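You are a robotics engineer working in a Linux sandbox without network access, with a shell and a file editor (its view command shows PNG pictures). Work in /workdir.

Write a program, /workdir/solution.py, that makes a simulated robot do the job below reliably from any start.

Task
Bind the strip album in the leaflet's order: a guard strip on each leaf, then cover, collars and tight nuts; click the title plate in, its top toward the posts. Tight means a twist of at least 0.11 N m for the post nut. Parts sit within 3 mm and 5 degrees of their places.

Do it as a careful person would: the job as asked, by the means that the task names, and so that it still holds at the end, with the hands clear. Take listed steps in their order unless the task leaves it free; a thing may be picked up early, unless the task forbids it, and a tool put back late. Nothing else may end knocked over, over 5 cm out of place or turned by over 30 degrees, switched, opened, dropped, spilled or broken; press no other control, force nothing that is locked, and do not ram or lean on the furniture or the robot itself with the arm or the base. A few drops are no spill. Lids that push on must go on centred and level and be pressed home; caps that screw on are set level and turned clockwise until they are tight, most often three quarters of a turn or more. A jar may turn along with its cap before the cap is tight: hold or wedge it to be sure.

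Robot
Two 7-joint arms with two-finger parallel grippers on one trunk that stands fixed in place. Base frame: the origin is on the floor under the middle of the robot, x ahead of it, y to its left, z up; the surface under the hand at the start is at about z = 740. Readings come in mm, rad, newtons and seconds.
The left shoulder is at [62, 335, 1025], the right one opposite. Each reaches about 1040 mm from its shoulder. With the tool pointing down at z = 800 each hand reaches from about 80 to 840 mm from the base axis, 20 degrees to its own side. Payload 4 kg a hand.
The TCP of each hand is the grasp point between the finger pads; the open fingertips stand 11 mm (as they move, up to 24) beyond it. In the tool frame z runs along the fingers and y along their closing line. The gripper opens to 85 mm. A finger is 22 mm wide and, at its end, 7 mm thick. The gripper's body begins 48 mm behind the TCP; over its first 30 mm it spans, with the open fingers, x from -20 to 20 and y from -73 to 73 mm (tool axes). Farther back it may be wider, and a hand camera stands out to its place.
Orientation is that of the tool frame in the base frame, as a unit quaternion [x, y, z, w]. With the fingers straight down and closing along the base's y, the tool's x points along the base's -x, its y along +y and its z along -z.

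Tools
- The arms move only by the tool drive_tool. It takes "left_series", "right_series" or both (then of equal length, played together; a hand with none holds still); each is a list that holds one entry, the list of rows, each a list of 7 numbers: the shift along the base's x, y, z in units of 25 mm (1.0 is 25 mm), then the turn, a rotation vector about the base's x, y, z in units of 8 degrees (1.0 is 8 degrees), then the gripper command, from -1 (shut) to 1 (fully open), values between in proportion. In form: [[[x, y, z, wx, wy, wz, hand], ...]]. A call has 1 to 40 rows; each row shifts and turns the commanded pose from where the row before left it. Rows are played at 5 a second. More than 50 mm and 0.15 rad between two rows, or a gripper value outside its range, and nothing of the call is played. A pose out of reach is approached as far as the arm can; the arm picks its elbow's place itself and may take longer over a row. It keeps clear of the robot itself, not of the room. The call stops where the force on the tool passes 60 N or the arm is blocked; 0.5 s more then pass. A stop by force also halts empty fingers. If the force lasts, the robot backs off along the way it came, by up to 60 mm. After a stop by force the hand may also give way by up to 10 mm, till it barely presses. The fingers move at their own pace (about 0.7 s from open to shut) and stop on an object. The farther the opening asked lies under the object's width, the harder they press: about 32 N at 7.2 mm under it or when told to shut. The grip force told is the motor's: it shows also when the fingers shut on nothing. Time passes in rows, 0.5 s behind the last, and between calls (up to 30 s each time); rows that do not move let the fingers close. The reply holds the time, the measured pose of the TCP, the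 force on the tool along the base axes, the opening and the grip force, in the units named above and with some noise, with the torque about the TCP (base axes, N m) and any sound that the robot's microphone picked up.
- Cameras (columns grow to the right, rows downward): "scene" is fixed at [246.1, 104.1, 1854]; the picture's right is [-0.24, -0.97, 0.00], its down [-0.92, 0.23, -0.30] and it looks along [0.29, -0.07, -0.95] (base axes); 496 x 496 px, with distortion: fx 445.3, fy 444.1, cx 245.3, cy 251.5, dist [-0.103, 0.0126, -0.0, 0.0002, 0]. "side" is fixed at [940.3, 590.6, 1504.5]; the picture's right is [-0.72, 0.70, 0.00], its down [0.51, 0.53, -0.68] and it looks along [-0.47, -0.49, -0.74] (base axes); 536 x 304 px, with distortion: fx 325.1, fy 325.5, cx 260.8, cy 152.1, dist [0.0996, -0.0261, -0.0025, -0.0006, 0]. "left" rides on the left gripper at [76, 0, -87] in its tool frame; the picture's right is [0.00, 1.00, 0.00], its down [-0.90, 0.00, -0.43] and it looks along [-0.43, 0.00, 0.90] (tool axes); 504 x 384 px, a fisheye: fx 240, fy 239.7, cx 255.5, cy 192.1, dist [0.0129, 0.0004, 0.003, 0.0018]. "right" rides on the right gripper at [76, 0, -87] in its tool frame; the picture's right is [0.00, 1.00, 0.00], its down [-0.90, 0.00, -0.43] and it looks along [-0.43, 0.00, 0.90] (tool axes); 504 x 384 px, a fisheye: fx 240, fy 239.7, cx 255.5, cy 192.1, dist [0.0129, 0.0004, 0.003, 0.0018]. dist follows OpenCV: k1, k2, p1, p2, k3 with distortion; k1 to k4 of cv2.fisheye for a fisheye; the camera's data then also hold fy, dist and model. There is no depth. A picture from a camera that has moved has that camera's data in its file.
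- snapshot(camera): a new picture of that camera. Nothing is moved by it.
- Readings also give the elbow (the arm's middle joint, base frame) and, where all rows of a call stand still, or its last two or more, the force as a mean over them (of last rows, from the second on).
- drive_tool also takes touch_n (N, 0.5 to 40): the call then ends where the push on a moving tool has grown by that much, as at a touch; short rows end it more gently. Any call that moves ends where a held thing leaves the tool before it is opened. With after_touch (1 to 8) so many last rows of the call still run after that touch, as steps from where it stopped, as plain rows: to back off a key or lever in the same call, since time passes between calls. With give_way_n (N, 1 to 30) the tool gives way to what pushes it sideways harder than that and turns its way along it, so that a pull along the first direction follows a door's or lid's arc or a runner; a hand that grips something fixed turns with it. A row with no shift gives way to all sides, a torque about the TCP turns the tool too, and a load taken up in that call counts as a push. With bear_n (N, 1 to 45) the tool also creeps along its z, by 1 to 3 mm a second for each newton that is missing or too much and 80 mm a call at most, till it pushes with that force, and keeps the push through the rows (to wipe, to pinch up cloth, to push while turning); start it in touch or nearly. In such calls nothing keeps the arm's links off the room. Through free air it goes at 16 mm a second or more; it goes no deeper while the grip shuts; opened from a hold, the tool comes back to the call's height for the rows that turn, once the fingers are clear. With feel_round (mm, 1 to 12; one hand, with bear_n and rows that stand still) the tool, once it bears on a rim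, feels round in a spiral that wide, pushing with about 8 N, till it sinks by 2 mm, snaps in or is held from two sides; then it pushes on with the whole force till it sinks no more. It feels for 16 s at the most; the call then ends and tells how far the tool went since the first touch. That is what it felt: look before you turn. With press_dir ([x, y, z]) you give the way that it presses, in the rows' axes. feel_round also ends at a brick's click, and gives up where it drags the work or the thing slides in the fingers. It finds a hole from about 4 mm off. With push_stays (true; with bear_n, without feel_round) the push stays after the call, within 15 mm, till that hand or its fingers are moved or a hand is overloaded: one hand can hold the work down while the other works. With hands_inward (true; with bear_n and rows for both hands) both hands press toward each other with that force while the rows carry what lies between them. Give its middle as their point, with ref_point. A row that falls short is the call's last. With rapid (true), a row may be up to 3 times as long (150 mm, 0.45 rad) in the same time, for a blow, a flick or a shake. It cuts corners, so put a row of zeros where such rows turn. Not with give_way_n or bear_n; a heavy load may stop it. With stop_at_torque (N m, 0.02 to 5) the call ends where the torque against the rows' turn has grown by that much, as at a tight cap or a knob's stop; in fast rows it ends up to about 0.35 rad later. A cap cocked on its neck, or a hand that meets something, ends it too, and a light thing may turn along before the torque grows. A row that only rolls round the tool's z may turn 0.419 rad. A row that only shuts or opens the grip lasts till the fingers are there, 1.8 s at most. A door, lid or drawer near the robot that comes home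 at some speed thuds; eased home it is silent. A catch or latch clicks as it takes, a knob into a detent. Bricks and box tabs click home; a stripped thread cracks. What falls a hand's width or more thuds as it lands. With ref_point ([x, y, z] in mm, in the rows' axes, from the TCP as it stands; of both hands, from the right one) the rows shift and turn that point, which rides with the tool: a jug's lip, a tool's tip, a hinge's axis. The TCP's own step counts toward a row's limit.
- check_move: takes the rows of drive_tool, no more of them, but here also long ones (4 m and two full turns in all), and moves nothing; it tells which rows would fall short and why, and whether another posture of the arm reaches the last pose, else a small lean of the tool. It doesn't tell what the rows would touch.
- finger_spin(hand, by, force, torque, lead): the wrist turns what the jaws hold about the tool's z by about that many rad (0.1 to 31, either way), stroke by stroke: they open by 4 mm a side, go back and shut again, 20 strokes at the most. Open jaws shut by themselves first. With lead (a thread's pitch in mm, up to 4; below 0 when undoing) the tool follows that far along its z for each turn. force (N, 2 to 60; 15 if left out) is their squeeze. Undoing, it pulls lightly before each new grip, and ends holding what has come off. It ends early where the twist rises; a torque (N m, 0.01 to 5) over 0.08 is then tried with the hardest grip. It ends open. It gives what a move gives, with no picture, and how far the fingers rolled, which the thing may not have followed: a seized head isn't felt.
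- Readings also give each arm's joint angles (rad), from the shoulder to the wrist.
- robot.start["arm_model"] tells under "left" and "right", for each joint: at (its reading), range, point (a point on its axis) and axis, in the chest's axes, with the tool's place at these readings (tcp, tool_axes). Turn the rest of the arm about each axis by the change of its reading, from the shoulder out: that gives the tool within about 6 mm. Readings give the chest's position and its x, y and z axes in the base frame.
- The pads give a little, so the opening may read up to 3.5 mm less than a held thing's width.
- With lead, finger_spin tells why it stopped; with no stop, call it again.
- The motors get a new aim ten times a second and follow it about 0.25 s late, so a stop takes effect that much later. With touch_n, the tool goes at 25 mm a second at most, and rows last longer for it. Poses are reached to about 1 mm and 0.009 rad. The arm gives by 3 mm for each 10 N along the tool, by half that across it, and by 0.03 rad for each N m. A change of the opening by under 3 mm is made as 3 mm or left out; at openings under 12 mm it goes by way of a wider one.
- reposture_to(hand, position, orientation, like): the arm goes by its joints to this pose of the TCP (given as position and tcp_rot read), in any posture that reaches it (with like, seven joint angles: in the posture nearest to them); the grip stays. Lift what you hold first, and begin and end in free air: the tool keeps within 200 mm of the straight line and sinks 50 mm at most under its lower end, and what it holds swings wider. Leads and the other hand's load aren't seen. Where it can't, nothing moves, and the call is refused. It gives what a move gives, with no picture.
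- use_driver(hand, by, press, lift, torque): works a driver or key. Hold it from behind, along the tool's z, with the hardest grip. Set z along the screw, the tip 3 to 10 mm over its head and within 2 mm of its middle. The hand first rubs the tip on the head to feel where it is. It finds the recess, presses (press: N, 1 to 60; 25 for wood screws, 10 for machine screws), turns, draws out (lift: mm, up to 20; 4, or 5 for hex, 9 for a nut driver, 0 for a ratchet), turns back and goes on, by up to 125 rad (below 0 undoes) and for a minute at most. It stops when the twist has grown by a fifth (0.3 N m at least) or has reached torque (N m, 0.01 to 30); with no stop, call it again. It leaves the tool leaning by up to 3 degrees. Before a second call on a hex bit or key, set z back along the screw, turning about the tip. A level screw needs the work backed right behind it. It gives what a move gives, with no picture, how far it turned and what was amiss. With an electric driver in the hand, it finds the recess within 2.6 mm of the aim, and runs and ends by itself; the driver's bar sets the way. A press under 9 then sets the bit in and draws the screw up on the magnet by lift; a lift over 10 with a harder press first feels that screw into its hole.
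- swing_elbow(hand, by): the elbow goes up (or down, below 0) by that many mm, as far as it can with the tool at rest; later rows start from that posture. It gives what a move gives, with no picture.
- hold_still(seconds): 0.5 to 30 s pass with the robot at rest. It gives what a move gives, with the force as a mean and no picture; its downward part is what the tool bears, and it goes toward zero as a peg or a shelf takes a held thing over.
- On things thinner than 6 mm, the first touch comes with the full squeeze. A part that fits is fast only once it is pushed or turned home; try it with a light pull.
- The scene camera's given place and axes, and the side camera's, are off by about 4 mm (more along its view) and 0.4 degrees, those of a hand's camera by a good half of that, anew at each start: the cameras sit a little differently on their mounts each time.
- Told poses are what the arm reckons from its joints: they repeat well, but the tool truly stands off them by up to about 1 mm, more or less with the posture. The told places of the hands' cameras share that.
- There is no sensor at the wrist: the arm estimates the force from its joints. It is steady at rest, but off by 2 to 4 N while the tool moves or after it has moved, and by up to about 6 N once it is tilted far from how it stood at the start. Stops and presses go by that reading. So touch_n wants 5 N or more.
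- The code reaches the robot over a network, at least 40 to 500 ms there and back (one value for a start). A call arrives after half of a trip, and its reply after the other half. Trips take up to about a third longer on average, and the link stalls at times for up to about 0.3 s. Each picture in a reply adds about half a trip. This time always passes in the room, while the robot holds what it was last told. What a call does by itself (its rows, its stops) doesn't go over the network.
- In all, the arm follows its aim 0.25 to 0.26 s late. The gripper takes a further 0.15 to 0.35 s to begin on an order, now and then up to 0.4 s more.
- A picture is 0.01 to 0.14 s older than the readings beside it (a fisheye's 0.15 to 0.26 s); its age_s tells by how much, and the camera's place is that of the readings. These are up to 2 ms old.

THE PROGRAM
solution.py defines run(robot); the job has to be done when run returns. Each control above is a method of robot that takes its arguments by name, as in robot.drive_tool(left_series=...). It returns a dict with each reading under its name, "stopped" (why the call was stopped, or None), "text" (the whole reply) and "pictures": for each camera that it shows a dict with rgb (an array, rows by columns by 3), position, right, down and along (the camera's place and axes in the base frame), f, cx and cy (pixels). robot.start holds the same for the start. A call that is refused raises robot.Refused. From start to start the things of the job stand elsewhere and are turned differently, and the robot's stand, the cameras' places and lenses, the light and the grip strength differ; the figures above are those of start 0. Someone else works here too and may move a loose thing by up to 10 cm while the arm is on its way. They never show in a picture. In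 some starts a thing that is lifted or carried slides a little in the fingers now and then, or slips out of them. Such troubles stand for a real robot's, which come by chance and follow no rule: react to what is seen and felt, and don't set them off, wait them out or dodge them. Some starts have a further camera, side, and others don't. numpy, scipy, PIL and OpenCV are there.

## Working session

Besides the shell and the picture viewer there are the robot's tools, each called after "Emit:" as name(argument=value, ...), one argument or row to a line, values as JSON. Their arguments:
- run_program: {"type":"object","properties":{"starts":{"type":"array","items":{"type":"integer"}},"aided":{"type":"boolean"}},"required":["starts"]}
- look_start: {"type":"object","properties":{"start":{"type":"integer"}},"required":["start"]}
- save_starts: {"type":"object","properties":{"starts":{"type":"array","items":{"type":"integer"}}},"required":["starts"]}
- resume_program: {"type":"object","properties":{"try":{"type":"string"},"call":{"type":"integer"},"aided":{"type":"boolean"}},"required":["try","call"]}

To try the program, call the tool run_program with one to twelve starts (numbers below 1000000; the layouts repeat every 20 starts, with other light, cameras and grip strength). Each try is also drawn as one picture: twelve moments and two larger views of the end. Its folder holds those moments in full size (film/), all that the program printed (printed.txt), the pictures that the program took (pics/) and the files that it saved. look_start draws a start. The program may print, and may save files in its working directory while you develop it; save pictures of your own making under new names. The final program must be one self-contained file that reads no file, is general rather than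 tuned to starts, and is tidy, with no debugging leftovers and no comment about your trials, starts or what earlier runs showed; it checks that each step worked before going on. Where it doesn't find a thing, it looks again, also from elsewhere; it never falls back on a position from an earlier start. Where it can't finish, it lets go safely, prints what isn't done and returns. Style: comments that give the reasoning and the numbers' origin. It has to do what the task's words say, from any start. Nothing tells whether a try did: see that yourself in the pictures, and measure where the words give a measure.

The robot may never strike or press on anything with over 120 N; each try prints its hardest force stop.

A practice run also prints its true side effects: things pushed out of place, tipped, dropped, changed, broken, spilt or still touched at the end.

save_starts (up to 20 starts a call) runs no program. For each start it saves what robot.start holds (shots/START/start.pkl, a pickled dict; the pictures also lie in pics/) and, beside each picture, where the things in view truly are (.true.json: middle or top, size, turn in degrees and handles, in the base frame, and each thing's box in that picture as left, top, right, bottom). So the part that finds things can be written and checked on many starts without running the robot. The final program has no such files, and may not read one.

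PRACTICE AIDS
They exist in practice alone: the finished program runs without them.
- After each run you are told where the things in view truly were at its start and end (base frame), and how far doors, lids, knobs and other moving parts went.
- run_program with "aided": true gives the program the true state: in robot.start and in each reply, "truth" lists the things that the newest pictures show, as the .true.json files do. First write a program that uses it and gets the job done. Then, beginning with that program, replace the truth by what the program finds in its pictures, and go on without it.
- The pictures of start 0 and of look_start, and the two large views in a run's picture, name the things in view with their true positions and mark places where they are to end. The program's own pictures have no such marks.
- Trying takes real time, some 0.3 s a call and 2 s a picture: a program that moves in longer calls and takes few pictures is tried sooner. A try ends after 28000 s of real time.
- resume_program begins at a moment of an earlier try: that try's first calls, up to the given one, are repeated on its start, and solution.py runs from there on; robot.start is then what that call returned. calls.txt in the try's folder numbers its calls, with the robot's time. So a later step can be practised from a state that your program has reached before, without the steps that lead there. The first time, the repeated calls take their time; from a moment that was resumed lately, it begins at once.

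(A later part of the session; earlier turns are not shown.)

```bash
cd /workdir && wc -l src/* && cat src/h_job.py
```

```text
   91 src/a_geo.py
  128 src/b_view.py
  168 src/c_edges.py
   89 src/d_parts.py
  217 src/d_sight.py
  219 src/e_arm.py
   48 src/f_album.py
  477 src/g_bench.py
  383 src/h_job.py
   49 src/z_dev.py
 1869 total


# ---------------------------------------------------------------- the job

def steps():
    """The leaflet's steps, each a kind of part with the seats that it may take on the board.
    A strip lies on the 2 mm hinge of its leaf and fills it up to the leaf's 6 mm."""
    for layer, leaf in enumerate(LEAVES):
        yield leaf, [pose(0, 0, 8 + 6 * layer)]
        yield STRIP, [pose(0, 20, 10 + 6 * layer)]
    yield COVER, [pose(0, 0, 44)]
    yield PLATE, [pose(0, -9, 47)]
    for kind, z in ((COLLAR, 51), (COLLAR, 51), (NUT, 58.7), (NUT, 58.7)):
        yield kind, [pose(*post, z) for post in POSTS]


# A stroke of the wrist stays 37 degrees short of its stops. The posts have a pitch of 0.8 mm, and
# a nut runs 4.8 mm down its thread before it bears on the collar: RUN is that in strokes.
STROKE = 276.0
LEAD = 0.8 * STROKE / 360
RUN = 4.8 / LEAD


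def persist(times, action, *arguments):
    """Repeats an action till it works; the last trouble is passed on."""
    for _ in range(times - 1):
        try:
            return action(*arguments)
        except Trouble as trouble:
            print(f"Once more: {trouble}.")
            note("TROUBLE", trouble)  # DEV
    return action(*arguments)


class Job:
    """Puts the album together, step by step. seat is where the part of the present step was last put;
    if that is a nut, strokes tells how far it has been turned since."""

    def __init__(self, robot):
        self.todo, self.album, self.seat, self.strokes = list(steps()), None, None, 0
        self.bench = Bench(robot, [BOARD] + [kind for kind, _ in self.todo])

    def run(self):
        self.prepare()
        while self.todo:
            kind, seats = self.todo[0]
            taken = [seat for other, seat in self.album.parts if other is kind and kind.round]
            persist(12, self.add, kind, [seat for seat in seats if all(apart(seat, t) > 1 for t in taken)])
            self.todo.pop(0)
            if kind is PLATE:
                # The racks are empty now, so no collar or nut is hidden under a leaf any more.
                persist(3, self.bench.survey)

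    # -------- the board

    def prepare(self):
        bench = self.bench
        persist(4, self.find_board)
        bench.note_racks()
        for arm in sorted(bench.arms, key=lambda arm: apart(arm.pose, self.album.pose)):
            persist(4, self.calibrate, arm)
        for _ in range(3):
            if self.workable(self.album.pose, 4):
                break
            self.draw_board_near()

    def find_board(self):
        """From afar the board and the cover look alike; close up, the posts and the recess tell them apart."""
        bench = self.bench
        doubtful = [where for kind, where in bench.survey() if kind is COVER]
        for slab in sorted(bench.known(BOARD) + bench.known(COVER), key=lambda where: abs(where[1, 3])) + doubtful:
            view = bench.view_of(slab, TABLE + 125)
            board, cover = (measure(view, kind, at_height(slab, TABLE + kind.base)) for kind in (BOARD, COVER))
            if board.support > max(FOUND, cover.support):
                bench.lying = [(COVER if k is BOARD else k, where) for k, where in bench.lying if where is not slab]
                self.album = bench.album = Album(levelled(board.pose, TABLE))
                bench.wanted[BOARD] = 0
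                return
        raise Trouble("the back board is not to be seen")

    def calibrate(self, arm):
        """A camera sits up to 6 mm off its told place, and a hole allows 1.3. Views of the board from
        all sides give both the camera's mount and the board's pose: first by the outline alone, which
        cannot be mistaken from far off, then with the posts."""
        album, views = self.album, []
        for above in sorted((album.pose @ pose(0, 0, 125, yaw) for yaw in range(0, 360, 90)), key=arm.winding):
            if arm.strain(above) < 150:
                self.bench.travel(arm, above, gap=85)
                views.append(arm.look())
        guess = levelled(measure(views[-1], BOARD, album.pose).pose, TABLE)
        rough = fit(views, board_outline, guess, [5, 5, 0.3, 0, 0, 5], (16, 12, 8, 5), [4, 4, 3, 0, 0, 0.3])
        for view in views:
            view.pose = view.pose @ rough.fix
        fine = max((fit(views, board_edges, where, [5, 5, 0.3, 0, 0, 5], (6, 5, 4, 3, 2, 1.5), [2, 2, 3, 0.3, 0.3, 0.3])
                    for where in (rough.pose, rough.pose @ FLIP)), key=lambda found: found.support)
        note("calibrate", arm.name, fmt(fine.pose), round(fine.support, 2), six(rough.fix @ fine.fix))  # DEV
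        if fine.support < 0.5:
            album.pose = levelled((self.bench.look_around(BOARD, album.pose) + [album.pose])[0], TABLE)
            raise Trouble(f"the {arm.name} camera does not show the board clearly")
        arm.mount, album.pose = arm.mount @ rough.fix @ fine.fix, levelled(fine.pose, TABLE)
        note("mount", arm.name, arm.mount.tolist())  # DEV

    def workable(self, board, spare):
        """Whether both arms reach over the board's middle, and at least one over each post."""
        def margins(x, y):
            return [arm.margin(levelled(board @ pose(x, y), CLEAR)) for arm in self.bench.arms]

        return min(margins(0, 0) + margins(0, 20) + [max(margins(*post)) for post in POSTS]) > spare

    def draw_board_near(self):
        """Shifts the board by as little as it takes to have it within reach. Meanwhile it is a loose part."""
        bench = self.bench
        bench.album = None
        bench.lying.insert(0, (BOARD, self.album.pose))
        try:
            arm = bench.pick(BOARD, bench.arms, self.album.pose)
            bench.set_down(arm, lambda spot: self.workable(spot, 7))
        except Trouble as trouble:
            print(f"Shifting the board: {trouble}.")
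            bench.recover()
        self.album.pose = levelled((bench.known(BOARD) + [self.album.pose])[0], TABLE)
        bench.forget(BOARD, self.album.pose)
        bench.album = self.album
        self.find_album()

    def find_album(self):
        """Looks for the album with an empty hand, where it was and then around there."""
        def guesses():
            yield last_seen
            for layer in self.bench.look_around(kind, last_seen):
                layer = min((layer, layer @ FLIP), key=lambda t: abs(wrap(yaw_of(t) - yaw_of(last_seen))))
                yield levelled(layer @ inv(seat), TABLE)

        (kind, seat), last_seen = self.album.top(), self.album.pose
        for self.album.pose in guesses():
            if self.album.track(self.bench.view_of(self.album.pose, TABLE + 125)):
                return
        self.album.pose = last_seen
        raise Trouble("the album is not to be seen")

    # -------- one step

    def add(self, kind, seats):
        bench = self.bench
        note("==", kind.name, 0)  # DEV
        # A part that left the fingers early may be in place all the same. A plate is always laid anew.
        if bench.recover() or self.seat is None or kind is PLATE or not self.in_place(kind):
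            self.seat = None
            self.put_on(self.bring(kind, seats))
            if not self.in_place(kind):
                raise Trouble(f"the {kind.name} is not in its place")
        if kind is PLATE:
            self.click()
        bench.forget(kind, self.album.pose @ self.seat)
        if kind is NUT:
            self.tighten()
        bench.wanted[kind] -= 1
        self.album.parts.append((kind, self.seat))
        self.seat, bench.attempts = None, []

    def hand_at(self, arm, seat, height):
        """The hand's pose that has its load over a seat, at a height above the table."""
        return at_height(self.album.pose @ seat, TABLE + height) @ inv(arm.held)

    def bring(self, kind, seats):
        """Fetches a part, chooses its seat, and measures it and the album in one picture. Gives the arm."""
        def margin(arm, seat):
            return arm.margin(levelled(album.pose @ seat, CLEAR))

        def drawback(side):
            out_of_bounds = max(0.0, -arm.margin(side)) + apart(side, bench.in_front(side))
            return np.linalg.norm(side[:3, 3] - arm.shoulder) + 4 * bench.overhang(side) + 50 * out_of_bounds

        bench, album = self.bench, self.album
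        takers = [arm for arm in bench.arms if any(margin(arm, seat) > 0 for seat in seats)]
        arm = bench.fetch(kind, takers, album.pose @ seats[0])
        seat = max(seats, key=lambda seat: margin(arm, seat))
        if kind.round:
            # Closing along the spine keeps the fingers off the title plate.
            seat = min((seat @ pose(yaw=yaw) for yaw in (90, -90)), key=lambda s: arm.strain(album.pose @ s))
        # The load waits over the table beside its seat, so that the camera sees the posts past it.
        above = self.hand_at(arm, seat, POST_TOP + 12)
        if kind.long:
            sides = [pose(*(y - seat[1, 3]) * album.pose[:3, 1]) @ above for y in (-85, 105)]
            bench.travel(arm, min(sides, key=drawback))
        else:
            bench.travel(arm, above @ pose(30))
        if not album.track(arm.look_at_load(), by_posts=kind is not PLATE):
            bench.set_down(arm)
            self.find_album()
            raise Trouble("the album was not where it had been")
        self.seat, self.strokes = seat, 0
        return arm

    def put_on(self, arm):
        kind, seat = arm.load, self.seat
        if kind is NUT:
            seat = seat @ pose(yaw=STROKE / 2 - arm.winding(self.album.pose @ seat))
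        hand_at = partial(self.hand_at, arm, seat)
        entry = self.album.height() if kind is PLATE else POST_TOP
        arm.go(hand_at(POST_TOP + 12), hand_at(entry + 5), step=20)
        view = arm.look_at_load()
        if kind is PLATE:
            self.album.track(view, by_posts=False)
        arm.go(hand_at(entry + 2.5))
        if kind is PLATE:
            self.lay_in(arm, hand_at(seat[2, 3]))
        elif kind is NUT:
            self.start_nut(arm)
        else:
            self.enter(arm, hand_at)
            self.slide_down(arm, hand_at(seat[2, 3]))
        self.bench.release(arm)

    def enter(self, arm, hand_at):
        """Lowers a part over the posts' tips, where a hole has 1.3 mm of play. A part caught at one end
        swings between the pads before the wrist feels anything, so the entry is checked by eye."""
        arm.push(hand_at(60), step=2)
        for radius in (1.2, 1.8, None):
            arm.look_at_load()
            part = arm.pose @ arm.held
            note("  entered", round(part[2, 3] + 50 * abs(part[2, 0]) - TABLE, 1))  # DEV
            if part[2, 3] + 50 * abs(part[2, 0]) < TABLE + 63:
                return
            if radius is None or tilt_of(part) > 3:
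                raise Trouble(f"the {arm.load.name} caught on a post")
            arm.push(hand_at(POST_TOP + 1))
            arm.wriggle(POST_TOP + 1 - 60, radius)

    def slide_down(self, arm, home):
        """Works a part past the shoulder below the posts' threads, where the play is 0.7 mm. The
        fingertips stay 1.5 mm above the stack; a part that they reach under slides down the rest."""
        end = max(home[2, 3], TABLE + self.album.height() + 1.5 + reach(arm.gap))
        for radius in (0.8, 1.1, 1.4, 1.7, 2.0):
            arm.wriggle(5, radius)
            if arm.feel(at_height(arm.aim, end), step=3) < 2.2:
                return
            arm.ease()
        raise Trouble(f"the {arm.load.name} sticks on the posts")

    def lay_in(self, arm, home):
        """The plate sinks into its recess till the catches stop it, and the hand then stays up to 2.4 mm
        above home; on the rim it stays 3.9 mm or more."""
        for radius in (0.8, 1.3, 1.8, None):
            if arm.feel(pose(z=-9) @ home, force=6, step=1) < 9 + 3.2:
                return
            if radius:
                arm.wriggle(5, radius)
                arm.ease()
        raise Trouble("the title plate stays on the rim of its recess")

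    def start_nut(self, arm):
        """Sets a nut on its post and gives it one stroke about its own axis, under a push of 4 N."""
        arm.feel(pose(z=-14) @ arm.aim, force=6, step=1)
        arm.wriggle(3, 0.7)
        nut = arm.aim @ arm.held
        arm.push(*(nut @ pose(yaw=-yaw) @ inv(arm.held) for yaw in np.linspace(0, STROKE, 13)[1:]))
        arm.push(pose(z=2.4) @ arm.aim)
        self.strokes = 1

    def in_place(self, kind):
        """Whether one of three looks shows a part on its seat, or a nut not yet run down on its post."""
        allowed = 10 if kind is NUT and self.strokes < RUN else 3
        views = (self.bench.view_of(self.album.pose @ self.seat @ pose(0, y)) for y in (0, -50, 50))
        return any(self.lies_flat(view, kind) if kind.long else self.rise(view, kind) < allowed for view in views)

    def lies_flat(self, view, kind):
        """Leaves that follow each other are 100 degrees of hue apart, so the hue tells the new one from the one below."""
        if kind in LEAVES and abs(wrap(tint(view, self.album.pose @ self.seat)[1] - HUES[kind])) > 50:
            return False
        return self.album.track(view, (kind, self.seat))

    def rise(self, view, kind):
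        """How far a small part stands above its seat. That shows as parallax against the album, since its
        post or its recess keeps it from moving sideways."""
        view.blockers = [(self.album.pose @ self.seat, np.add(kind.size, (0, 0, 5)))]
        if not self.album.track(view, by_posts=kind is not PLATE):
            self.find_album()
            return np.inf
        view.blockers, home = [], self.album.pose @ self.seat
        found = match(view, kind, (home @ pose(z=z) for z in (0, 3, 6)), [0.3, 0.3, 4, 0, 0, 0 if kind.round else 1])
        note("  rise", kind.name, six(inv(home) @ found.pose), round(found.support, 2))  # DEV
        return found.pose[2, 3] - home[2, 3] if found.support > 0.5 and apart(found.pose, home) < 2.5 else np.inf

    def click(self):
        """Presses the plate with shut fingertips. Its catches take at 22 N; the arm yields 1 mm for each 1.2 N.
        A plate that bears nearly twice that force at its full depth is in, even if the click went unheard."""
        plate = self.album.pose @ self.seat
        top = plate @ pose(z=PLATE.height + reach(0))
        arm = self.bench.nearest_arm(top)
        if self.bench.title_lead(arm, plate) < -0.17:
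            raise Trouble("the title is upside down")
        top, arm.heard = max((top, top @ FLIP), key=lambda t: t[:3, 1] @ arm.pose[:3, 1]), ""
        for force in (30, 40):
            self.bench.travel(arm, pose(z=7) @ top, gap=0)
            proud = arm.feel(pose(z=-force) @ top, force=force, step=1.3) - force
            note("  click", arm.heard)  # DEV
            if "snap" in arm.heard or "click" in arm.heard:
                return
        if abs(proud) > 1.5:
            raise Trouble("the title plate did not click")

    def tighten(self):
        """A nut is tight when it has had its whole run and then stands up to a quarter stroke with the hardest
        grip. Either the pads slip on it, at 0.13 N m or more, or the album turns along, at about 0.2 N m."""
        for _ in range(20):
            before = yaw_of(self.album.pose)
            sunk, down = self.screw(), self.in_place(NUT)
            if sunk > 2.6 or wrap(before - yaw_of(self.album.pose)) > 8:
                if not down:
                    raise Trouble("the nut is not down on its collar")
                return
        raise Trouble("the nut does not get tight")

    def screw(self):
        """Turns a nut in strokes of the wrist to a quarter stroke past its run, or by one more quarter. The first
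        strokes are light and let it centre itself in the hand. Tells how far the pads sank in the last quarter."""
        def hand():
            return home @ pose(z=max(0.0, RUN - self.strokes) * LEAD)

        nut = self.album.pose @ self.seat
        arm = self.bench.nearest_arm(nut)
        home = pose(*apply(nut, (1.5 + reach(NUT.width)) * UP), arm.easy_yaw(nut) + STROKE / 2)
        self.bench.travel(arm, hand() @ pose(z=15), gap=30)
        if arm.feel(hand()) > 3:
            raise Trouble("the fingers do not pass the nut")
        while self.strokes < RUN - 2:
            self.light_stroke(arm, hand())
        while True:
            sunk = self.hard_stroke(arm, hand())
            if self.strokes > RUN + 0.25:
                return sunk

    def light_stroke(self, arm, hand):
        arm.go(hand)
        arm.jaws(NUT.width - 3.5)
        arm.push(hand @ pose(z=-3), hand @ pose(0, 0, -3, -STROKE), hand @ pose(0, 0, -LEAD, -STROKE))
        arm.jaws(30)
        self.strokes += 1

    def hard_stroke(self, arm, hand):
        """Turns a nut with the hardest grip while bearing on it with 10 N, which holds the album against the
        table. Pads that slip round the nut slip down it too: the hand then sinks 3 to 4 mm in a quarter
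        of the stroke, against 0.15 with the thread, and has to grip anew."""
        arm.go(hand)
        arm.jaws(0)
        if abs(arm.gap - NUT.width) > 4:
            arm.jaws(30)
            raise Trouble("the fingers did not close on the nut")
        arm.push(hand @ pose(z=-7))
        for quarter in range(1, 5):
            level = arm.pose[2, 3]
            arm.push(hand @ pose(0, 0, -7, -STROKE * quarter / 4))
            self.strokes, sunk = self.strokes + 0.25, level - arm.pose[2, 3]
            note("  quarter", quarter - 1, round(sunk, 1), six(inv(arm.aim) @ arm.pose), R.last[arm.name + "_force"], R.last[arm.name + "_ft_torque"][2], R.last[arm.name + "_gripper_force"], arm.heard[-30:], self.strokes)  # DEV
            if sunk > 1.5 or self.strokes > RUN + 0.25:
                break
        arm.ease()
        arm.jaws(30)
        return sunk

    def leave(self):
        """Sets down what is still held, if need be right below the hand, and takes the hands away."""
        def clear(arm):
            if arm.load:
                self.bench.lower(arm, at_height(arm.aim, TABLE + reach(arm.gap)))
            self.bench.park(arm)

        for action in (self.bench.recover, *(partial(clear, arm) for arm in self.bench.arms)):
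            try:
                persist(3, action)
            except Trouble as trouble:
                print(f"While clearing away: {trouble}.")


def run(robot):
    job = Job(robot)
    try:
        job.run()
        print("The album is bound, the title plate is clicked in and both nuts are tight.")
    except (Trouble, robot.Refused) as trouble:
        print(f"Stopped: {trouble}. Not done: {', '.join(kind.name for kind, _ in job.todo)}.")
    job.leave()
```

```bash
cd /workdir && sed -n 1,250p src/g_bench.py
```

```text
# ---------------------------------------------------------------- the table and the loose parts

# The fingers open by this much more than a part's width; the parts on a rack lie 30 mm apart.
OPEN = 10.0
# A grip: the hand's pose, the width between the pads, and the opening before they close.
Grip = namedtuple("Grip", "hand width gap")


def room_around(hand, gap, boxes):
    """The room between a hand and some boxes, up to 15 mm. The fingers, their links, the camera,
    the gripper's body and the wrist are taken as balls: x, y, z and radius."""
    tip, y = reach(gap), gap / 2
    finger = [(x, y + 3.5, 4 - tip, 4) for x in (-7.5, 0, 7.5)] + [(x, y + 5, 18 - tip, 6) for x in (-6, 6)]
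    finger = np.array(finger + [(0, y + 8, 32 - tip, 12), (0, y + 24, 52 - tip, 18), (0, 53, 66, 22)])
    balls = np.vstack([finger, finger * (1, -1, 1, 1), [(-80, 0, 95, 28), (0, 0, 100, 42), (0, 0, 160, 48), (0, 0, 230, 55)]])
    centres = apply(hand, balls[:, :3])
    return min([15.0] + [(outside(centres, *box) - balls[:, 3]).min() for box in boxes])


class Bench:
    """Knows where the loose parts lie and what stands in the way, and moves the arms among them."""

    def __init__(self, robot, wanted):
        self.robot, self.wanted = robot, Counter(wanted)
        self.arms = [Arm(robot, "right"), Arm(robot, "left")]
        self.leaflet = self.album = None
        self.lying, self.rails, self.bars, self.slots = [], [], [], []
        self.surveys, self.attempts = 0, []

    # -------- getting about

    def in_front(self, where):
        """A pose drawn back to 35 mm before the leaflet's foot, where a hand can turn with a leaf in it."""
        if self.leaflet is None:
            return where
        depth = max(0.0, apply(inv(self.leaflet), where[:3, 3])[0] + 35)
        return pose(*-depth * self.leaflet[:3, 0]) @ where

    def _cross(self, arm, target):
        """Up, across and down."""
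        start, end = (at_height(t, max(arm.safe_height(), t[2, 3])) for t in (arm.aim, target))
        near = apart(start, end) < 8 and abs(wrap(yaw_of(start) - yaw_of(end))) < 8
        way = [] if near else [start, self.in_front(start), self.in_front(end), end]
        arm.go(*way, target, step=30 if arm.load else 45)

    def park(self, arm):
        """Beside the trunk, out of the other arm's way and of the fixed camera's view."""
        place = pose(300, 520 * arm.side, 950, 180)
        if apart(arm.pose, place) > 10:
            self._cross(arm, place)
            arm.untwist_shoulder()

    def travel(self, arm, target, gap=None):
        for other in self.arms:
            if other is not arm:
                self.park(other)
        if gap is not None and gap != arm.order:
            if arm.aim[2, 3] < CLEAR - 5:
                arm.go(at_height(arm.aim, CLEAR))
            arm.order = gap
        self._cross(arm, target)
        if gap is not None and abs(arm.gap - gap) > 3:
            arm.jaws(gap)

    def nearest_arm(self, where):
        """The arm that is at work already, if it reaches there."""
        above = levelled(where, CLEAR)
        return min(self.arms, key=lambda arm: apart(arm.pose, where) + 100 * max(0.0, -arm.margin(above)))

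    def view_of(self, where, height=CLEAR):
        """A look from above a pose, along it, with the fingers out of the picture's middle."""
        arm, above = self.nearest_arm(where), levelled(where, height)
        turns = [t for t in (above, above @ FLIP) if arm.strain(t) < 150]
        self.travel(arm, min(turns, key=lambda t: abs(arm.winding(t) - arm.wrist)), gap=85)
        return arm.look()

    # -------- searching

    def known(self, kind):
        return [where for other, where in self.lying if other is kind]

    def forget(self, kind, where, within=20):
        self.lying = [(k, w) for k, w in self.lying if k is not kind or apart(w, where) > within]

    def leaflet_shade(self):
        """The leaflet and what it hides from the cameras. Its drawings show the very parts sought."""
        return self.leaflet @ pose(145), (300, 430)

    def survey(self):
        """Sweeps the table with both hands' cameras and notes where the parts still wanted lie.
        Gives the less likely places as well. Each survey looks from elsewhere than the one before."""
        x, z, yaw, stops = ((500, 1000, -90, (40, 220, 400)), (470, 980, 90, (100, 280, 460)),
                            (600, 980, -90, (0, 170, 340)))[self.surveys % 3]
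        self.surveys, views = self.surveys + 1, []
        for arm in self.arms:
            for y in stops:
                self.travel(arm, pose(x, y * arm.side, z, yaw * arm.side), gap=85)
                views.append(arm.look())
            self.park(arm)
        views.append(View(self.robot.snapshot(camera="scene")["pictures"]["scene"]))
        if self.leaflet is None:
            self.leaflet = find_leaflet(views)
            note("leaflet", fmt(self.leaflet))  # DEV
        # The large kinds come first, so that their prints are not taken for strips or collars.
        taken = [self.leaflet_shade()] + (self.album.boxes() if self.album else [])
        middle, half = pose(570, 0, TABLE), (330, 510)
        leaves = [kind for kind in LEAVES if self.wanted[kind]]
        self.lying, doubtful = leaves and find_leaves(leaves, views, middle @ pose(z=RAIL), half, taken), []
        for kind in (BOARD, COVER, STRIP, PLATE, COLLAR, NUT):
            if self.wanted[kind]:
                finds = find(kind, views, middle @ pose(z=kind.base), half, self.wanted[kind] + 2,
                             taken + [(where, other.size) for other, where in self.lying])
                for rank, (merit, where) in enumerate(finds):
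                    (self.lying if merit > 0.5 and rank < self.wanted[kind] else doubtful).append((kind, where))
                note("survey", kind.name, [(round(float(m), 2), fmt(w)) for m, w in finds])  # DEV
        # What is hard to reach is left till last, when there are emptied slots to set it down on.
        self.lying.sort(key=lambda part: all(arm.margin(levelled(part[1], TABLE + 30)) < 5 for arm in self.arms))
        return doubtful

    def note_racks(self):
        """The racks follow from the parts laid out on them: two rails under each, and a low
        cross bar under the outer side of a leaf that has no neighbour 86 mm further on."""
        self.slots = [where for kind, where in self.lying if kind.long]
        for kind, where in self.lying:
            for side in (1, -1) if kind.base else ():
                rail = where @ pose(side * (18 if kind in (COVER, PLATE) else 32))
                self.rails.append((levelled(rail, TABLE), (10, kind.width + 40, RAIL)))
                if kind in LEAVES and all(apart(where @ pose(0, side * 86), other) > 20 for _, other in self.lying):
                    self.bars.append(apply(where, (0, side * 27, 0)))

    def look_around(self, kind, spot):
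        """Places within 140 mm of a spot where a part may lie: on the table, on a rack or on the album."""
        arm, views = self.nearest_arm(spot), []
        above = pose(*spot[:2, 3], 940, arm.easy_yaw(spot))
        for offset in ((10, -70), (90, 0), (10, 70)):
            self.travel(arm, self.in_front(above @ pose(*offset)), gap=85)
            views.append(arm.look())
        taken = [(where, np.minimum(other.size, 30)) for other, where in self.lying if other is not kind]
        taken.append(self.leaflet_shade())
        areas = [(pose(*spot[:2, 3], TABLE + kind.base), (140, 140))]
        if self.album:
            taken += [] if kind.long else self.album.fittings()
            areas.append((self.album.pose @ pose(z=self.album.height()), (140, 140) if kind.long else (80, 35)))
        kinds = [other for other in LEAVES if other is kind or self.wanted[other]]
        leaves = [leaf for area in areas if kind in LEAVES for leaf in find_leaves(kinds, views, *area, taken)]
        finds = sorted((f for area in areas for f in find(kind, views, *area, 2, taken)), key=lambda f: -f[0])
        note("around", kind.name, [(round(float(m), 2), fmt(w)) for m, w in finds])  # DEV
        return [where for other, where in leaves if other is kind] or [where for merit, where in finds[:3] if merit > 0.4]

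    def guesses(self, kind):
        """Where a part may lie: where it was last seen, then near there, then anywhere on the table."""
        for last_seen in self.known(kind)[:1]:
            yield last_seen
            yield from self.look_around(kind, last_seen)
        self.survey()
        yield from self.known(kind)
        doubtful = self.survey()
        yield from self.known(kind) + [where for other, where in doubtful if other is kind]

    def levels(self, kind, where):
        """The heights on which a part may rest at a place. One with holes may hang on the posts' shoulders."""
        beside = outside(where[:3, 3], self.album.pose, BOARD.size[:2]) if self.album else np.inf
        levels = [0, RAIL] if beside > 0 else []
        if beside < 20:
            levels += [self.album.height()] + ([] if kind in (PLATE, NUT) else [SHOULDER])
        return [TABLE + level for level in levels]

    # -------- picking up and setting down

    def obstacles(self):
        """Boxes of all that is known to stand on the table. The leaflet's has 10 mm to spare."""
        boxes = [(where, kind.size) for kind, where in self.lying] + self.rails
        boxes.append((self.leaflet @ SHEET @ pose(0, 150, -15), (440, 310, 20)))
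        return boxes + (self.album.boxes() if self.album else [])

    def hover(self, hand, gap, least):
        """The nearest pose, at least so far back from a grip, at which the hand is free."""
        boxes = [(box, size) for box, size in self.obstacles() if apart(box, hand) < 200]
        for back in itertools.count(least, 5):
            above = hand @ pose(z=back)
            if above[2, 3] >= CLEAR or room_around(above, gap, boxes) > 2:
                return above

    def fingertips(self, kind, where):
        """Where the middle between the fingertips goes in a part's frame, the width they hold, and their opening.
        They cannot catch a leaf's 2 mm hinge unless they reach below it; where they cannot, a leaf is taken by
        its body, with one fingertip on the hinge. A rack's cross bar juts 3 mm out from under its leaf; the
        hand goes to that side, and its inner finger pushes the leaf out over the bar."""
        if abs(where[2, 3] - TABLE - RAIL) < 2 and tilt_of(where) < 1 and not self.attempts:
            bars = [apply(inv(where), bar) for bar in self.bars if kind in LEAVES]
            aside = sum(5.5 * np.sign(y) for x, y, _ in bars if abs(x) < 40 and 15 < abs(y) < 39)
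            return (0, aside, kind.bite), kind.width, kind.width + OPEN + 2 * abs(aside)
        if kind in LEAVES and (self.attempts or where[2, 1] < 0.08):
            return (0, (BODY - kind.width) / 2, 0), BODY, BODY + OPEN
        return (0, 0, -2.5 if kind.long or self.attempts else kind.bite), kind.width, kind.width + OPEN

    def grips(self, kind, where, lean):
        """Grips across a part with a lean to any side, each with the bite that the table costs it.
        The fingers cope with a part that is rolled by 8 degrees against them, unless that lifts a hinge
        against a fingertip; the hand takes up the rest."""
        tips, width, gap = self.fingertips(kind, where)
        roll = np.degrees(np.arcsin(where[2, 1]))
        skew = np.clip(roll, -8, 8 if width == kind.width else 2)
        flat = levelled(where) @ twist([0, 0, 0, roll - skew, 0, 0]) @ pose(z=-abs(np.radians(skew)) * kind.width / 2)
        ways = np.radians(np.arange(0, 360, 45)) if lean else [0]
        for yaw, way in itertools.product(range(0, 360, 15 if kind.round else 180), ways):
            hand = flat @ pose(*tips, yaw) @ twist([0, 0, 0, lean * np.cos(way), lean * np.sin(way), 0])
            # A leaning hand goes lower, to give its higher finger the full bite, till the open fingers meet the table.
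            low_corner = hand[2, 3] - np.abs(hand[2, :2]) @ (11, gap / 2 + 7) + reach(width) - reach(gap)
            lift = max(-abs(flat[:3, 2] @ hand[:3, 1]) * width / 2, TABLE - 0.3 - low_corner)
            yield Grip(pose(z=lift) @ hand @ pose(z=reach(width)), width, gap), max(0.0, lift + min(0.0, tips[2]))

    def hidden(self, kind, where, camera):
        """The share of a part's outline that the album hides from a camera."""
        if self.album is None:
            return 0.0
        box, size = self.album.boxes()[0]
        return behind_box(apply(inv(box) @ where, kind.contour[:, POINT]), (inv(box) @ camera)[:3, 3], size, 0).mean()

    def plan_grip(self, kind, where, takers, goal):
        """The best arm and grip. It should leave 5 mm of room, let the camera see the part, spare the wrist
        here and at the goal, and differ from grips that failed. The hand leans, or takes a long part off
        its middle, only for reach or for room."""
        def oddness(shift, lean):
            return (12 + lean if lean else 0) + (7 + abs(shift) / 5 if shift else 0)

        lowest = where[2, 3] - np.abs(where[2, :2]) @ kind.size[:2] / 2 * (tilt_of(where) > 1)
        boxes = [(box, size) for box, size in self.obstacles() if apart(box, where) < 400
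                 and (box[2, 3] + size[2] > lowest + 3) and (size != kind.size or apart(box, where) > 20)]
        shifts = (0, 20, -20, 40, -40, 58, -58) if kind.long else (0, 10, -10, 20, -20) if kind is PLATE else [0]
        options = []
        for shift, lean in sorted(itertools.product(shifts, (0, 3, 6, 9, 12, 16)), key=lambda way: oddness(*way)):
            if options and min(option[0] for option in options) < oddness(shift, lean):
                break
            for grip, lost_bite in self.grips(kind, where @ pose(shift), lean):
                hand = grip.hand
                arms = [arm for arm in self.arms if arm.margin(hand) > 1 and arm.strain(hand) < 155]
                if not arms:
                    continue
                repeats = sum(apart(old, hand) < 10 and abs(old[:3, 1] @ hand[:3, 1]) > 0.9 for old in self.attempts)
                room = room_around(hand, grip.gap, boxes)
                cost = oddness(shift, lean) + max(17 - 3 * room, 3 - room / 5) + 5 * lost_bite + 9 * repeats
                cost += 60 * self.hidden(kind, where, hand @ pose(z=40) @ arms[0].mount)
                for arm in arms:
                    strain = max(arm.strain(hand), 0 if kind.round else arm.strain(goal @ inv(where) @ hand))
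                    ease = (strain / 60) ** 2 - 0.005 * arm.side * where[1, 3] + (0 if arm in takers else 12)
                    there = apart(arm.pose, hand) < 45 and arm.pose[:3, 1] @ hand[:3, 1] > 0.99
                    options.append((cost + ease - there, arm, grip))
```

```bash
cd /workdir && sed -n 250,480p src/g_bench.py
```

```text
                    options.append((cost + ease - there, arm, grip))
        if not options:
            raise OutOfReach
        note("  plan", *[(o[1].name, fmt(o[2].hand), six(inv(where) @ o[2].hand), round(float(o[0]), 1), o[2].gap) for o in [min(options, key=lambda o: o[0])]][0])  # DEV
        return min(options, key=lambda option: option[0])[1:]

    def title_lead(self, arm, plate):
        """How surely the title's top is toward the plate's y. It reads best from low down, with the
        camera above it: that gives a lead of 0.2 to 0.3. Further views bring other reflections."""
        near_album = apart(plate, self.album.pose) < 220
        tips = TABLE + (POST_TOP + 8 if near_album else RAIL + PLATE.height + 4)
        above = min((plate, plate @ FLIP), key=lambda t: abs(arm.winding(t) - arm.wrist))
        lead = 0.0
        for offset in ((50, 0), (25, 0), (40, 20), (40, -20)):
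            arm.go(levelled(above @ pose(*offset), tips + reach(arm.gap)))
            view = arm.look()
            lead += uprightness(view, match(view, PLATE, [plate], [2, 1, 0.3, 0, 0, 1]).pose)
            note("  title", round(float(lead), 2))  # DEV
            if abs(lead) > 0.17:
                break
        return lead

    def is_another(self, view, kind, where):
        """Whether a fit is on a part's like: on a leaf of another colour that is known to lie there, or
        on what sits on a post with a collar. A nut there may be screwed on, and would lift the album."""
        placed = [(other, self.album.pose @ seat) for other, seat in self.album.parts] if self.album else []
        if kind.round:
            on_post = on_level(view, kind, where, TABLE + (61 if kind is NUT else 51))
            return any(other is COLLAR and apart(place, on_post) < 8 for other, place in placed)
        if kind not in LEAVES:
            return False
        rivals = [other for other, place in self.lying + placed[-2:] if other in LEAVES and apart(place, where) < 25]
        hue = tint(view, where)[1]
        return min([kind] + rivals, key=lambda leaf: abs(wrap(hue - HUES[leaf]))) is not kind

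    def approach(self, kind, guess, takers, goal):
        """Brings a hand above a part, looking from aside and then from close above. The two looks agree
        only on the right level and if the part lies still. Gives the plan for the grip and the part's
        pose, or None if the part is not there."""
        def look_from(place, near):
            self.travel(arm, place, gap)
            view = arm.look()
            found = measure(view, kind, near, self.levels(kind, near))
            if kind.long and (found.support < FOUND or self.is_another(view, kind, found.pose)):
                found = measure_leaning(view, kind, near, self.levels(kind, near))
            self.forget(kind, near)
            # Glare may wipe out a third of a nut's outline.
            if found.support < (0.57 if kind is NUT else FOUND) or self.is_another(view, kind, found.pose):
                return view, None
            self.forget(kind, found.pose)
            self.lying.insert(0, (kind, found.pose))
            return view, found.pose

        for _ in range(3):
            arm, (hand, _, gap) = self.plan_grip(kind, guess, takers, goal)
            aside, first = look_from(self.in_front(at_height(hand @ pose(35), max(CLEAR, hand[2, 3] + 50))), guess)
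            if first is None:
                return None
            arm, (hand, _, gap) = self.plan_grip(kind, first, takers, goal)
            above, guess = look_from(self.hover(hand, gap, 40 - min(0, kind.bite)), first)
            if guess is None:
                return None
            if not kind.long:
                first, guess = min(((on_level(aside, kind, first, z), on_level(above, kind, guess, z))
                                    for z in self.levels(kind, guess)), key=lambda pair: apart(*pair))
            note("  agree", fmt(guess), round(apart(first, guess), 1))  # DEV
            if apart(first, guess) < 2 and (kind is STRIP or kind.round or first[:3, 0] @ guess[:3, 0] > 0.99):
                if kind is PLATE and self.title_lead(arm, guess) < 0:
                    guess = guess @ FLIP
                return (*self.plan_grip(kind, guess, takers, goal), guess)
        return None

    def pick(self, kind, takers, goal):
        """Finds a part, grips it and gives the arm. After two grips that failed, the part is drawn clear instead."""
        for guess in self.guesses(kind):
            with suppress(OutOfReach):
                plan = self.approach(kind, guess, takers, goal)
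                if plan:
                    break
            self.forget(kind, guess)
        else:
            raise Trouble(f"no {kind.name} is to be seen within reach")
        arm, (hand, width, gap), where = plan
        if len(self.attempts) % 3 == 2:
            self.drag_clear(arm, hand, kind, where)
            raise Trouble(f"the {kind.name} had to be drawn clear first")
        self.attempts.append(hand)
        self.travel(arm, self.hover(hand, gap, kind.height - kind.bite + 12), gap)
        # Fingers that land on something still hold the part if they cover about half of its side.
        if arm.feel(hand) > 1.5:
            if apply(inv(where) @ arm.pose, -reach(width) * UP)[2] > 0.55 * kind.height:
                raise Trouble(f"something is in the way of the {kind.name}")
            arm.ease()
        self.forget(kind, where)
        arm.grip(kind, where, width)
        self.attempts = []
        return arm

    def drag_clear(self, arm, hand, kind, where):
        """Draws a part that cannot be gripped toward free room, the shut fingertips bearing on its face with 8 N.
        They feel for it anew in each third of the way, as it may slide off what it leans on."""
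        self.forget(kind, where)
        flat = levelled(where, min(self.levels(kind, where)))
        ways = [pose(*length * (flat @ pose(yaw=yaw))[:3, 0]) for length in (14, 21, 28) for yaw in range(0, 360, 30)]
        paths = np.array([[way @ flat, way @ way @ flat, way @ way @ way @ flat] for way in ways])
        lack = (self.crowding(kind, paths.reshape(-1, 4, 4)) ** 4).mean(1).reshape(-1, 3) ** 0.5
        repeats = np.array([sum(apart(old, end) < 22 for old in self.attempts[2::3]) for end in paths[:, 2]])
        best = np.argmin(lack @ (1, 1, 2) + 0.3 * repeats + 0.02 * self.overhang(paths[:, 2]))
        note("  drag", six(inv(flat) @ paths[best, 2]), lack[best].round(2))  # DEV
        self.attempts.append(paths[best, 2])
        self.lying.insert(0, (kind, paths[best, 1]))
        press = where @ pose(0, 0, kind.height + reach(0), yaw_of(inv(where) @ hand))
        self.travel(arm, press @ pose(z=12), gap=0)
        for _ in range(3):
            arm.feel(at_height(arm.aim, TABLE + reach(0) - 5), force=6, step=2)
            arm.push(pose(z=-7) @ arm.aim, pose(z=-7) @ ways[best] @ arm.aim)
            arm.push(pose(z=2) @ arm.pose)

    def fetch(self, kind, takers, goal):
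        """Gets a part squarely into the hand of one of the takers. What can only be had askew, or by
        the other arm, is first set down at a better place."""
        def suits(spot):
            return apart(spot, arm.pose @ arm.held) > 30 and any(taker.margin(levelled(spot, CLEAR)) > 45 for taker in takers)

        for _ in range(3):
            arm = self.pick(kind, takers, goal)
            leeway = 25 if kind.long and arm.margin(levelled(goal @ inv(arm.held), CLEAR)) > 0 else 7
            if kind is NUT and shows_hole(arm.look(), arm.pose @ arm.held):
                self.turn_over(arm)
            elif arm in takers and tilt_of(arm.held) < 2 and abs(arm.held[0, 3]) < leeway:
                return arm
            else:
                self.set_down(arm, suits)
        raise Trouble(f"the {kind.name} cannot be gripped squarely")

    def turn_over(self, arm):
        """Rights a nut that fell on its dome. The table lets the hand pitch from -28 to 62 degrees, so this
        takes two quarter turns; between them the nut stands on its rim, fenced in by the open fingers.
        The hand pitches toward its shoulder over the middle of the table, which keeps the elbow up and in front."""
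        def hand(spot, pitch, height=11.0):
            return spot @ twist([0, 0, height, 0, pitch, 0]) @ pose(z=reach(NUT.width) - 2)

        def stances(spot):
            turned = [pose(*spot[:3, 3], arm.easy_yaw(spot) + yaw * arm.side) for yaw in (0, -25, 25, -45)]
            return [t for t in turned if abs(t[1, 3]) < 300 and all(
                arm.margin(end) > 20 and room_around(end, 26, boxes) > 8 for end in (hand(t, -28), hand(t, 62)))]

        boxes, pitches = self.obstacles(), np.linspace(-28, 62, 13)
        spot = stances(self.set_down(arm, stances))[0]
        self.travel(arm, hand(spot, 0, 25))
        for _ in range(2):
            arm.go(hand(spot, 30), hand(spot, 0), hand(spot, -28), hand(spot, -28, 7))
            arm.jaws(NUT.width - 8)
            note("  turn", arm.gap, arm.joints)  # DEV
            try:
                arm.go(*(hand(spot, pitch, 13) for pitch in pitches), hand(spot, 62))
                note("  turned", arm.gap, arm.joints)  # DEV
            finally:
                arm.jaws(26)
        arm.go(hand(spot, 62, 30), hand(spot, 0, 30))

    def stretch(self):
        """The corners of the area in which the racks stand; beyond it may be the table's edge."""
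        stands = np.array([box[:2, 3] for box, _ in self.rails])
        return stands.min(0), stands.max(0)

    def overhang(self, poses):
        places = poses[..., :2, 3]
        return np.linalg.norm(places - np.clip(places, *self.stretch()), axis=-1)

    def crowding(self, kind, spots):
        """For a part at each of some spots, and for each point of it: what share is lacking of the room
        that the fingers need around it, and beside tall things their links too."""
        face = plane(pose(), (kind.length / 2, kind.width / 2), min(kind.width / 2, 14.4)).reshape(-1, 3)
        points = face @ spots[:, :3, :3].transpose(0, 2, 1) + spots[:, None, :3, 3]
        points[..., 2] = TABLE + RAIL - 1
        lack = np.zeros(points.shape[:2])
        for box, size in self.obstacles():
            rise = box[2, 3] + size[2] - spots[:, 2, 3:]
            room = np.where(rise > 30, 65, 24 if kind.long else 30)
            lack = np.maximum(lack, (rise > 3) * (room - outside(points, box, size)) / room)
        return lack

    def free_spot(self, arm, suits):
        """The hand's pose for the nearest suitable place with room for its load: a rack's emptied slot for
        what belongs on one, else the table."""
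        kind, now = arm.load, arm.pose @ arm.held
        places = itertools.product(*(np.arange(low, high, 8) for low, high in zip(*self.stretch())))
        spots = np.array([pose(x, y, TABLE, yaw_of(now)) for x, y in places] + (self.slots if kind.long else []))
        cost = (np.hypot(*(spots - now)[:, :2, 3].T) + 900 * self.crowding(kind, spots).max(1)
                + 30 * np.abs(spots[:, 2, 3] - TABLE - kind.base))
        for spot in spots[np.argsort(cost)]:
            for hand in sorted((spot @ inv(arm.held), spot @ FLIP @ inv(arm.held)), key=lambda t: -t[:3, 1] @ arm.pose[:3, 1]):
                if arm.margin(hand) > 5 and arm.strain(hand) < 155 and suits(spot):
                    return hand
        raise Trouble(f"there is no place for the {kind.name}")

    def set_down(self, arm, suits=lambda spot: True):
        """Puts the load on a free spot, and gives that spot."""
        hand = self.free_spot(arm, suits)
        note("set down", arm.load.name, fmt(hand))  # DEV
        self.travel(arm, at_height(hand, arm.safe_height()))
        self.lower(arm, hand)
        return hand @ arm.held

    def lower(self, arm, hand):
        arm.feel(hand, force=6, step=3)
        self.release(arm)

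    def release(self, arm):
        """Lets go, and notes the place for the next search."""
        kind, arm.load = arm.load, None
        self.lying.insert(0, (kind, arm.pose @ arm.held))
        arm.jaws(arm.width + OPEN)

    def recover(self):
        """Empties the hands after a failed step. What is still held is set down, and then the answer is
        yes; what is not will be sought below where the hand last had it."""
        for arm in self.arms:
            kind = arm.load
            if kind and -5 < arm.gap - arm.width < 4:
                self.set_down(arm)
                return True
            if kind:
                self.release(arm)
                lost = self.lying[0][1]
                self.lying[0] = kind, levelled(lost, min(self.levels(kind, lost), key=lambda z: abs(z - TABLE - kind.base)))
        return False
```

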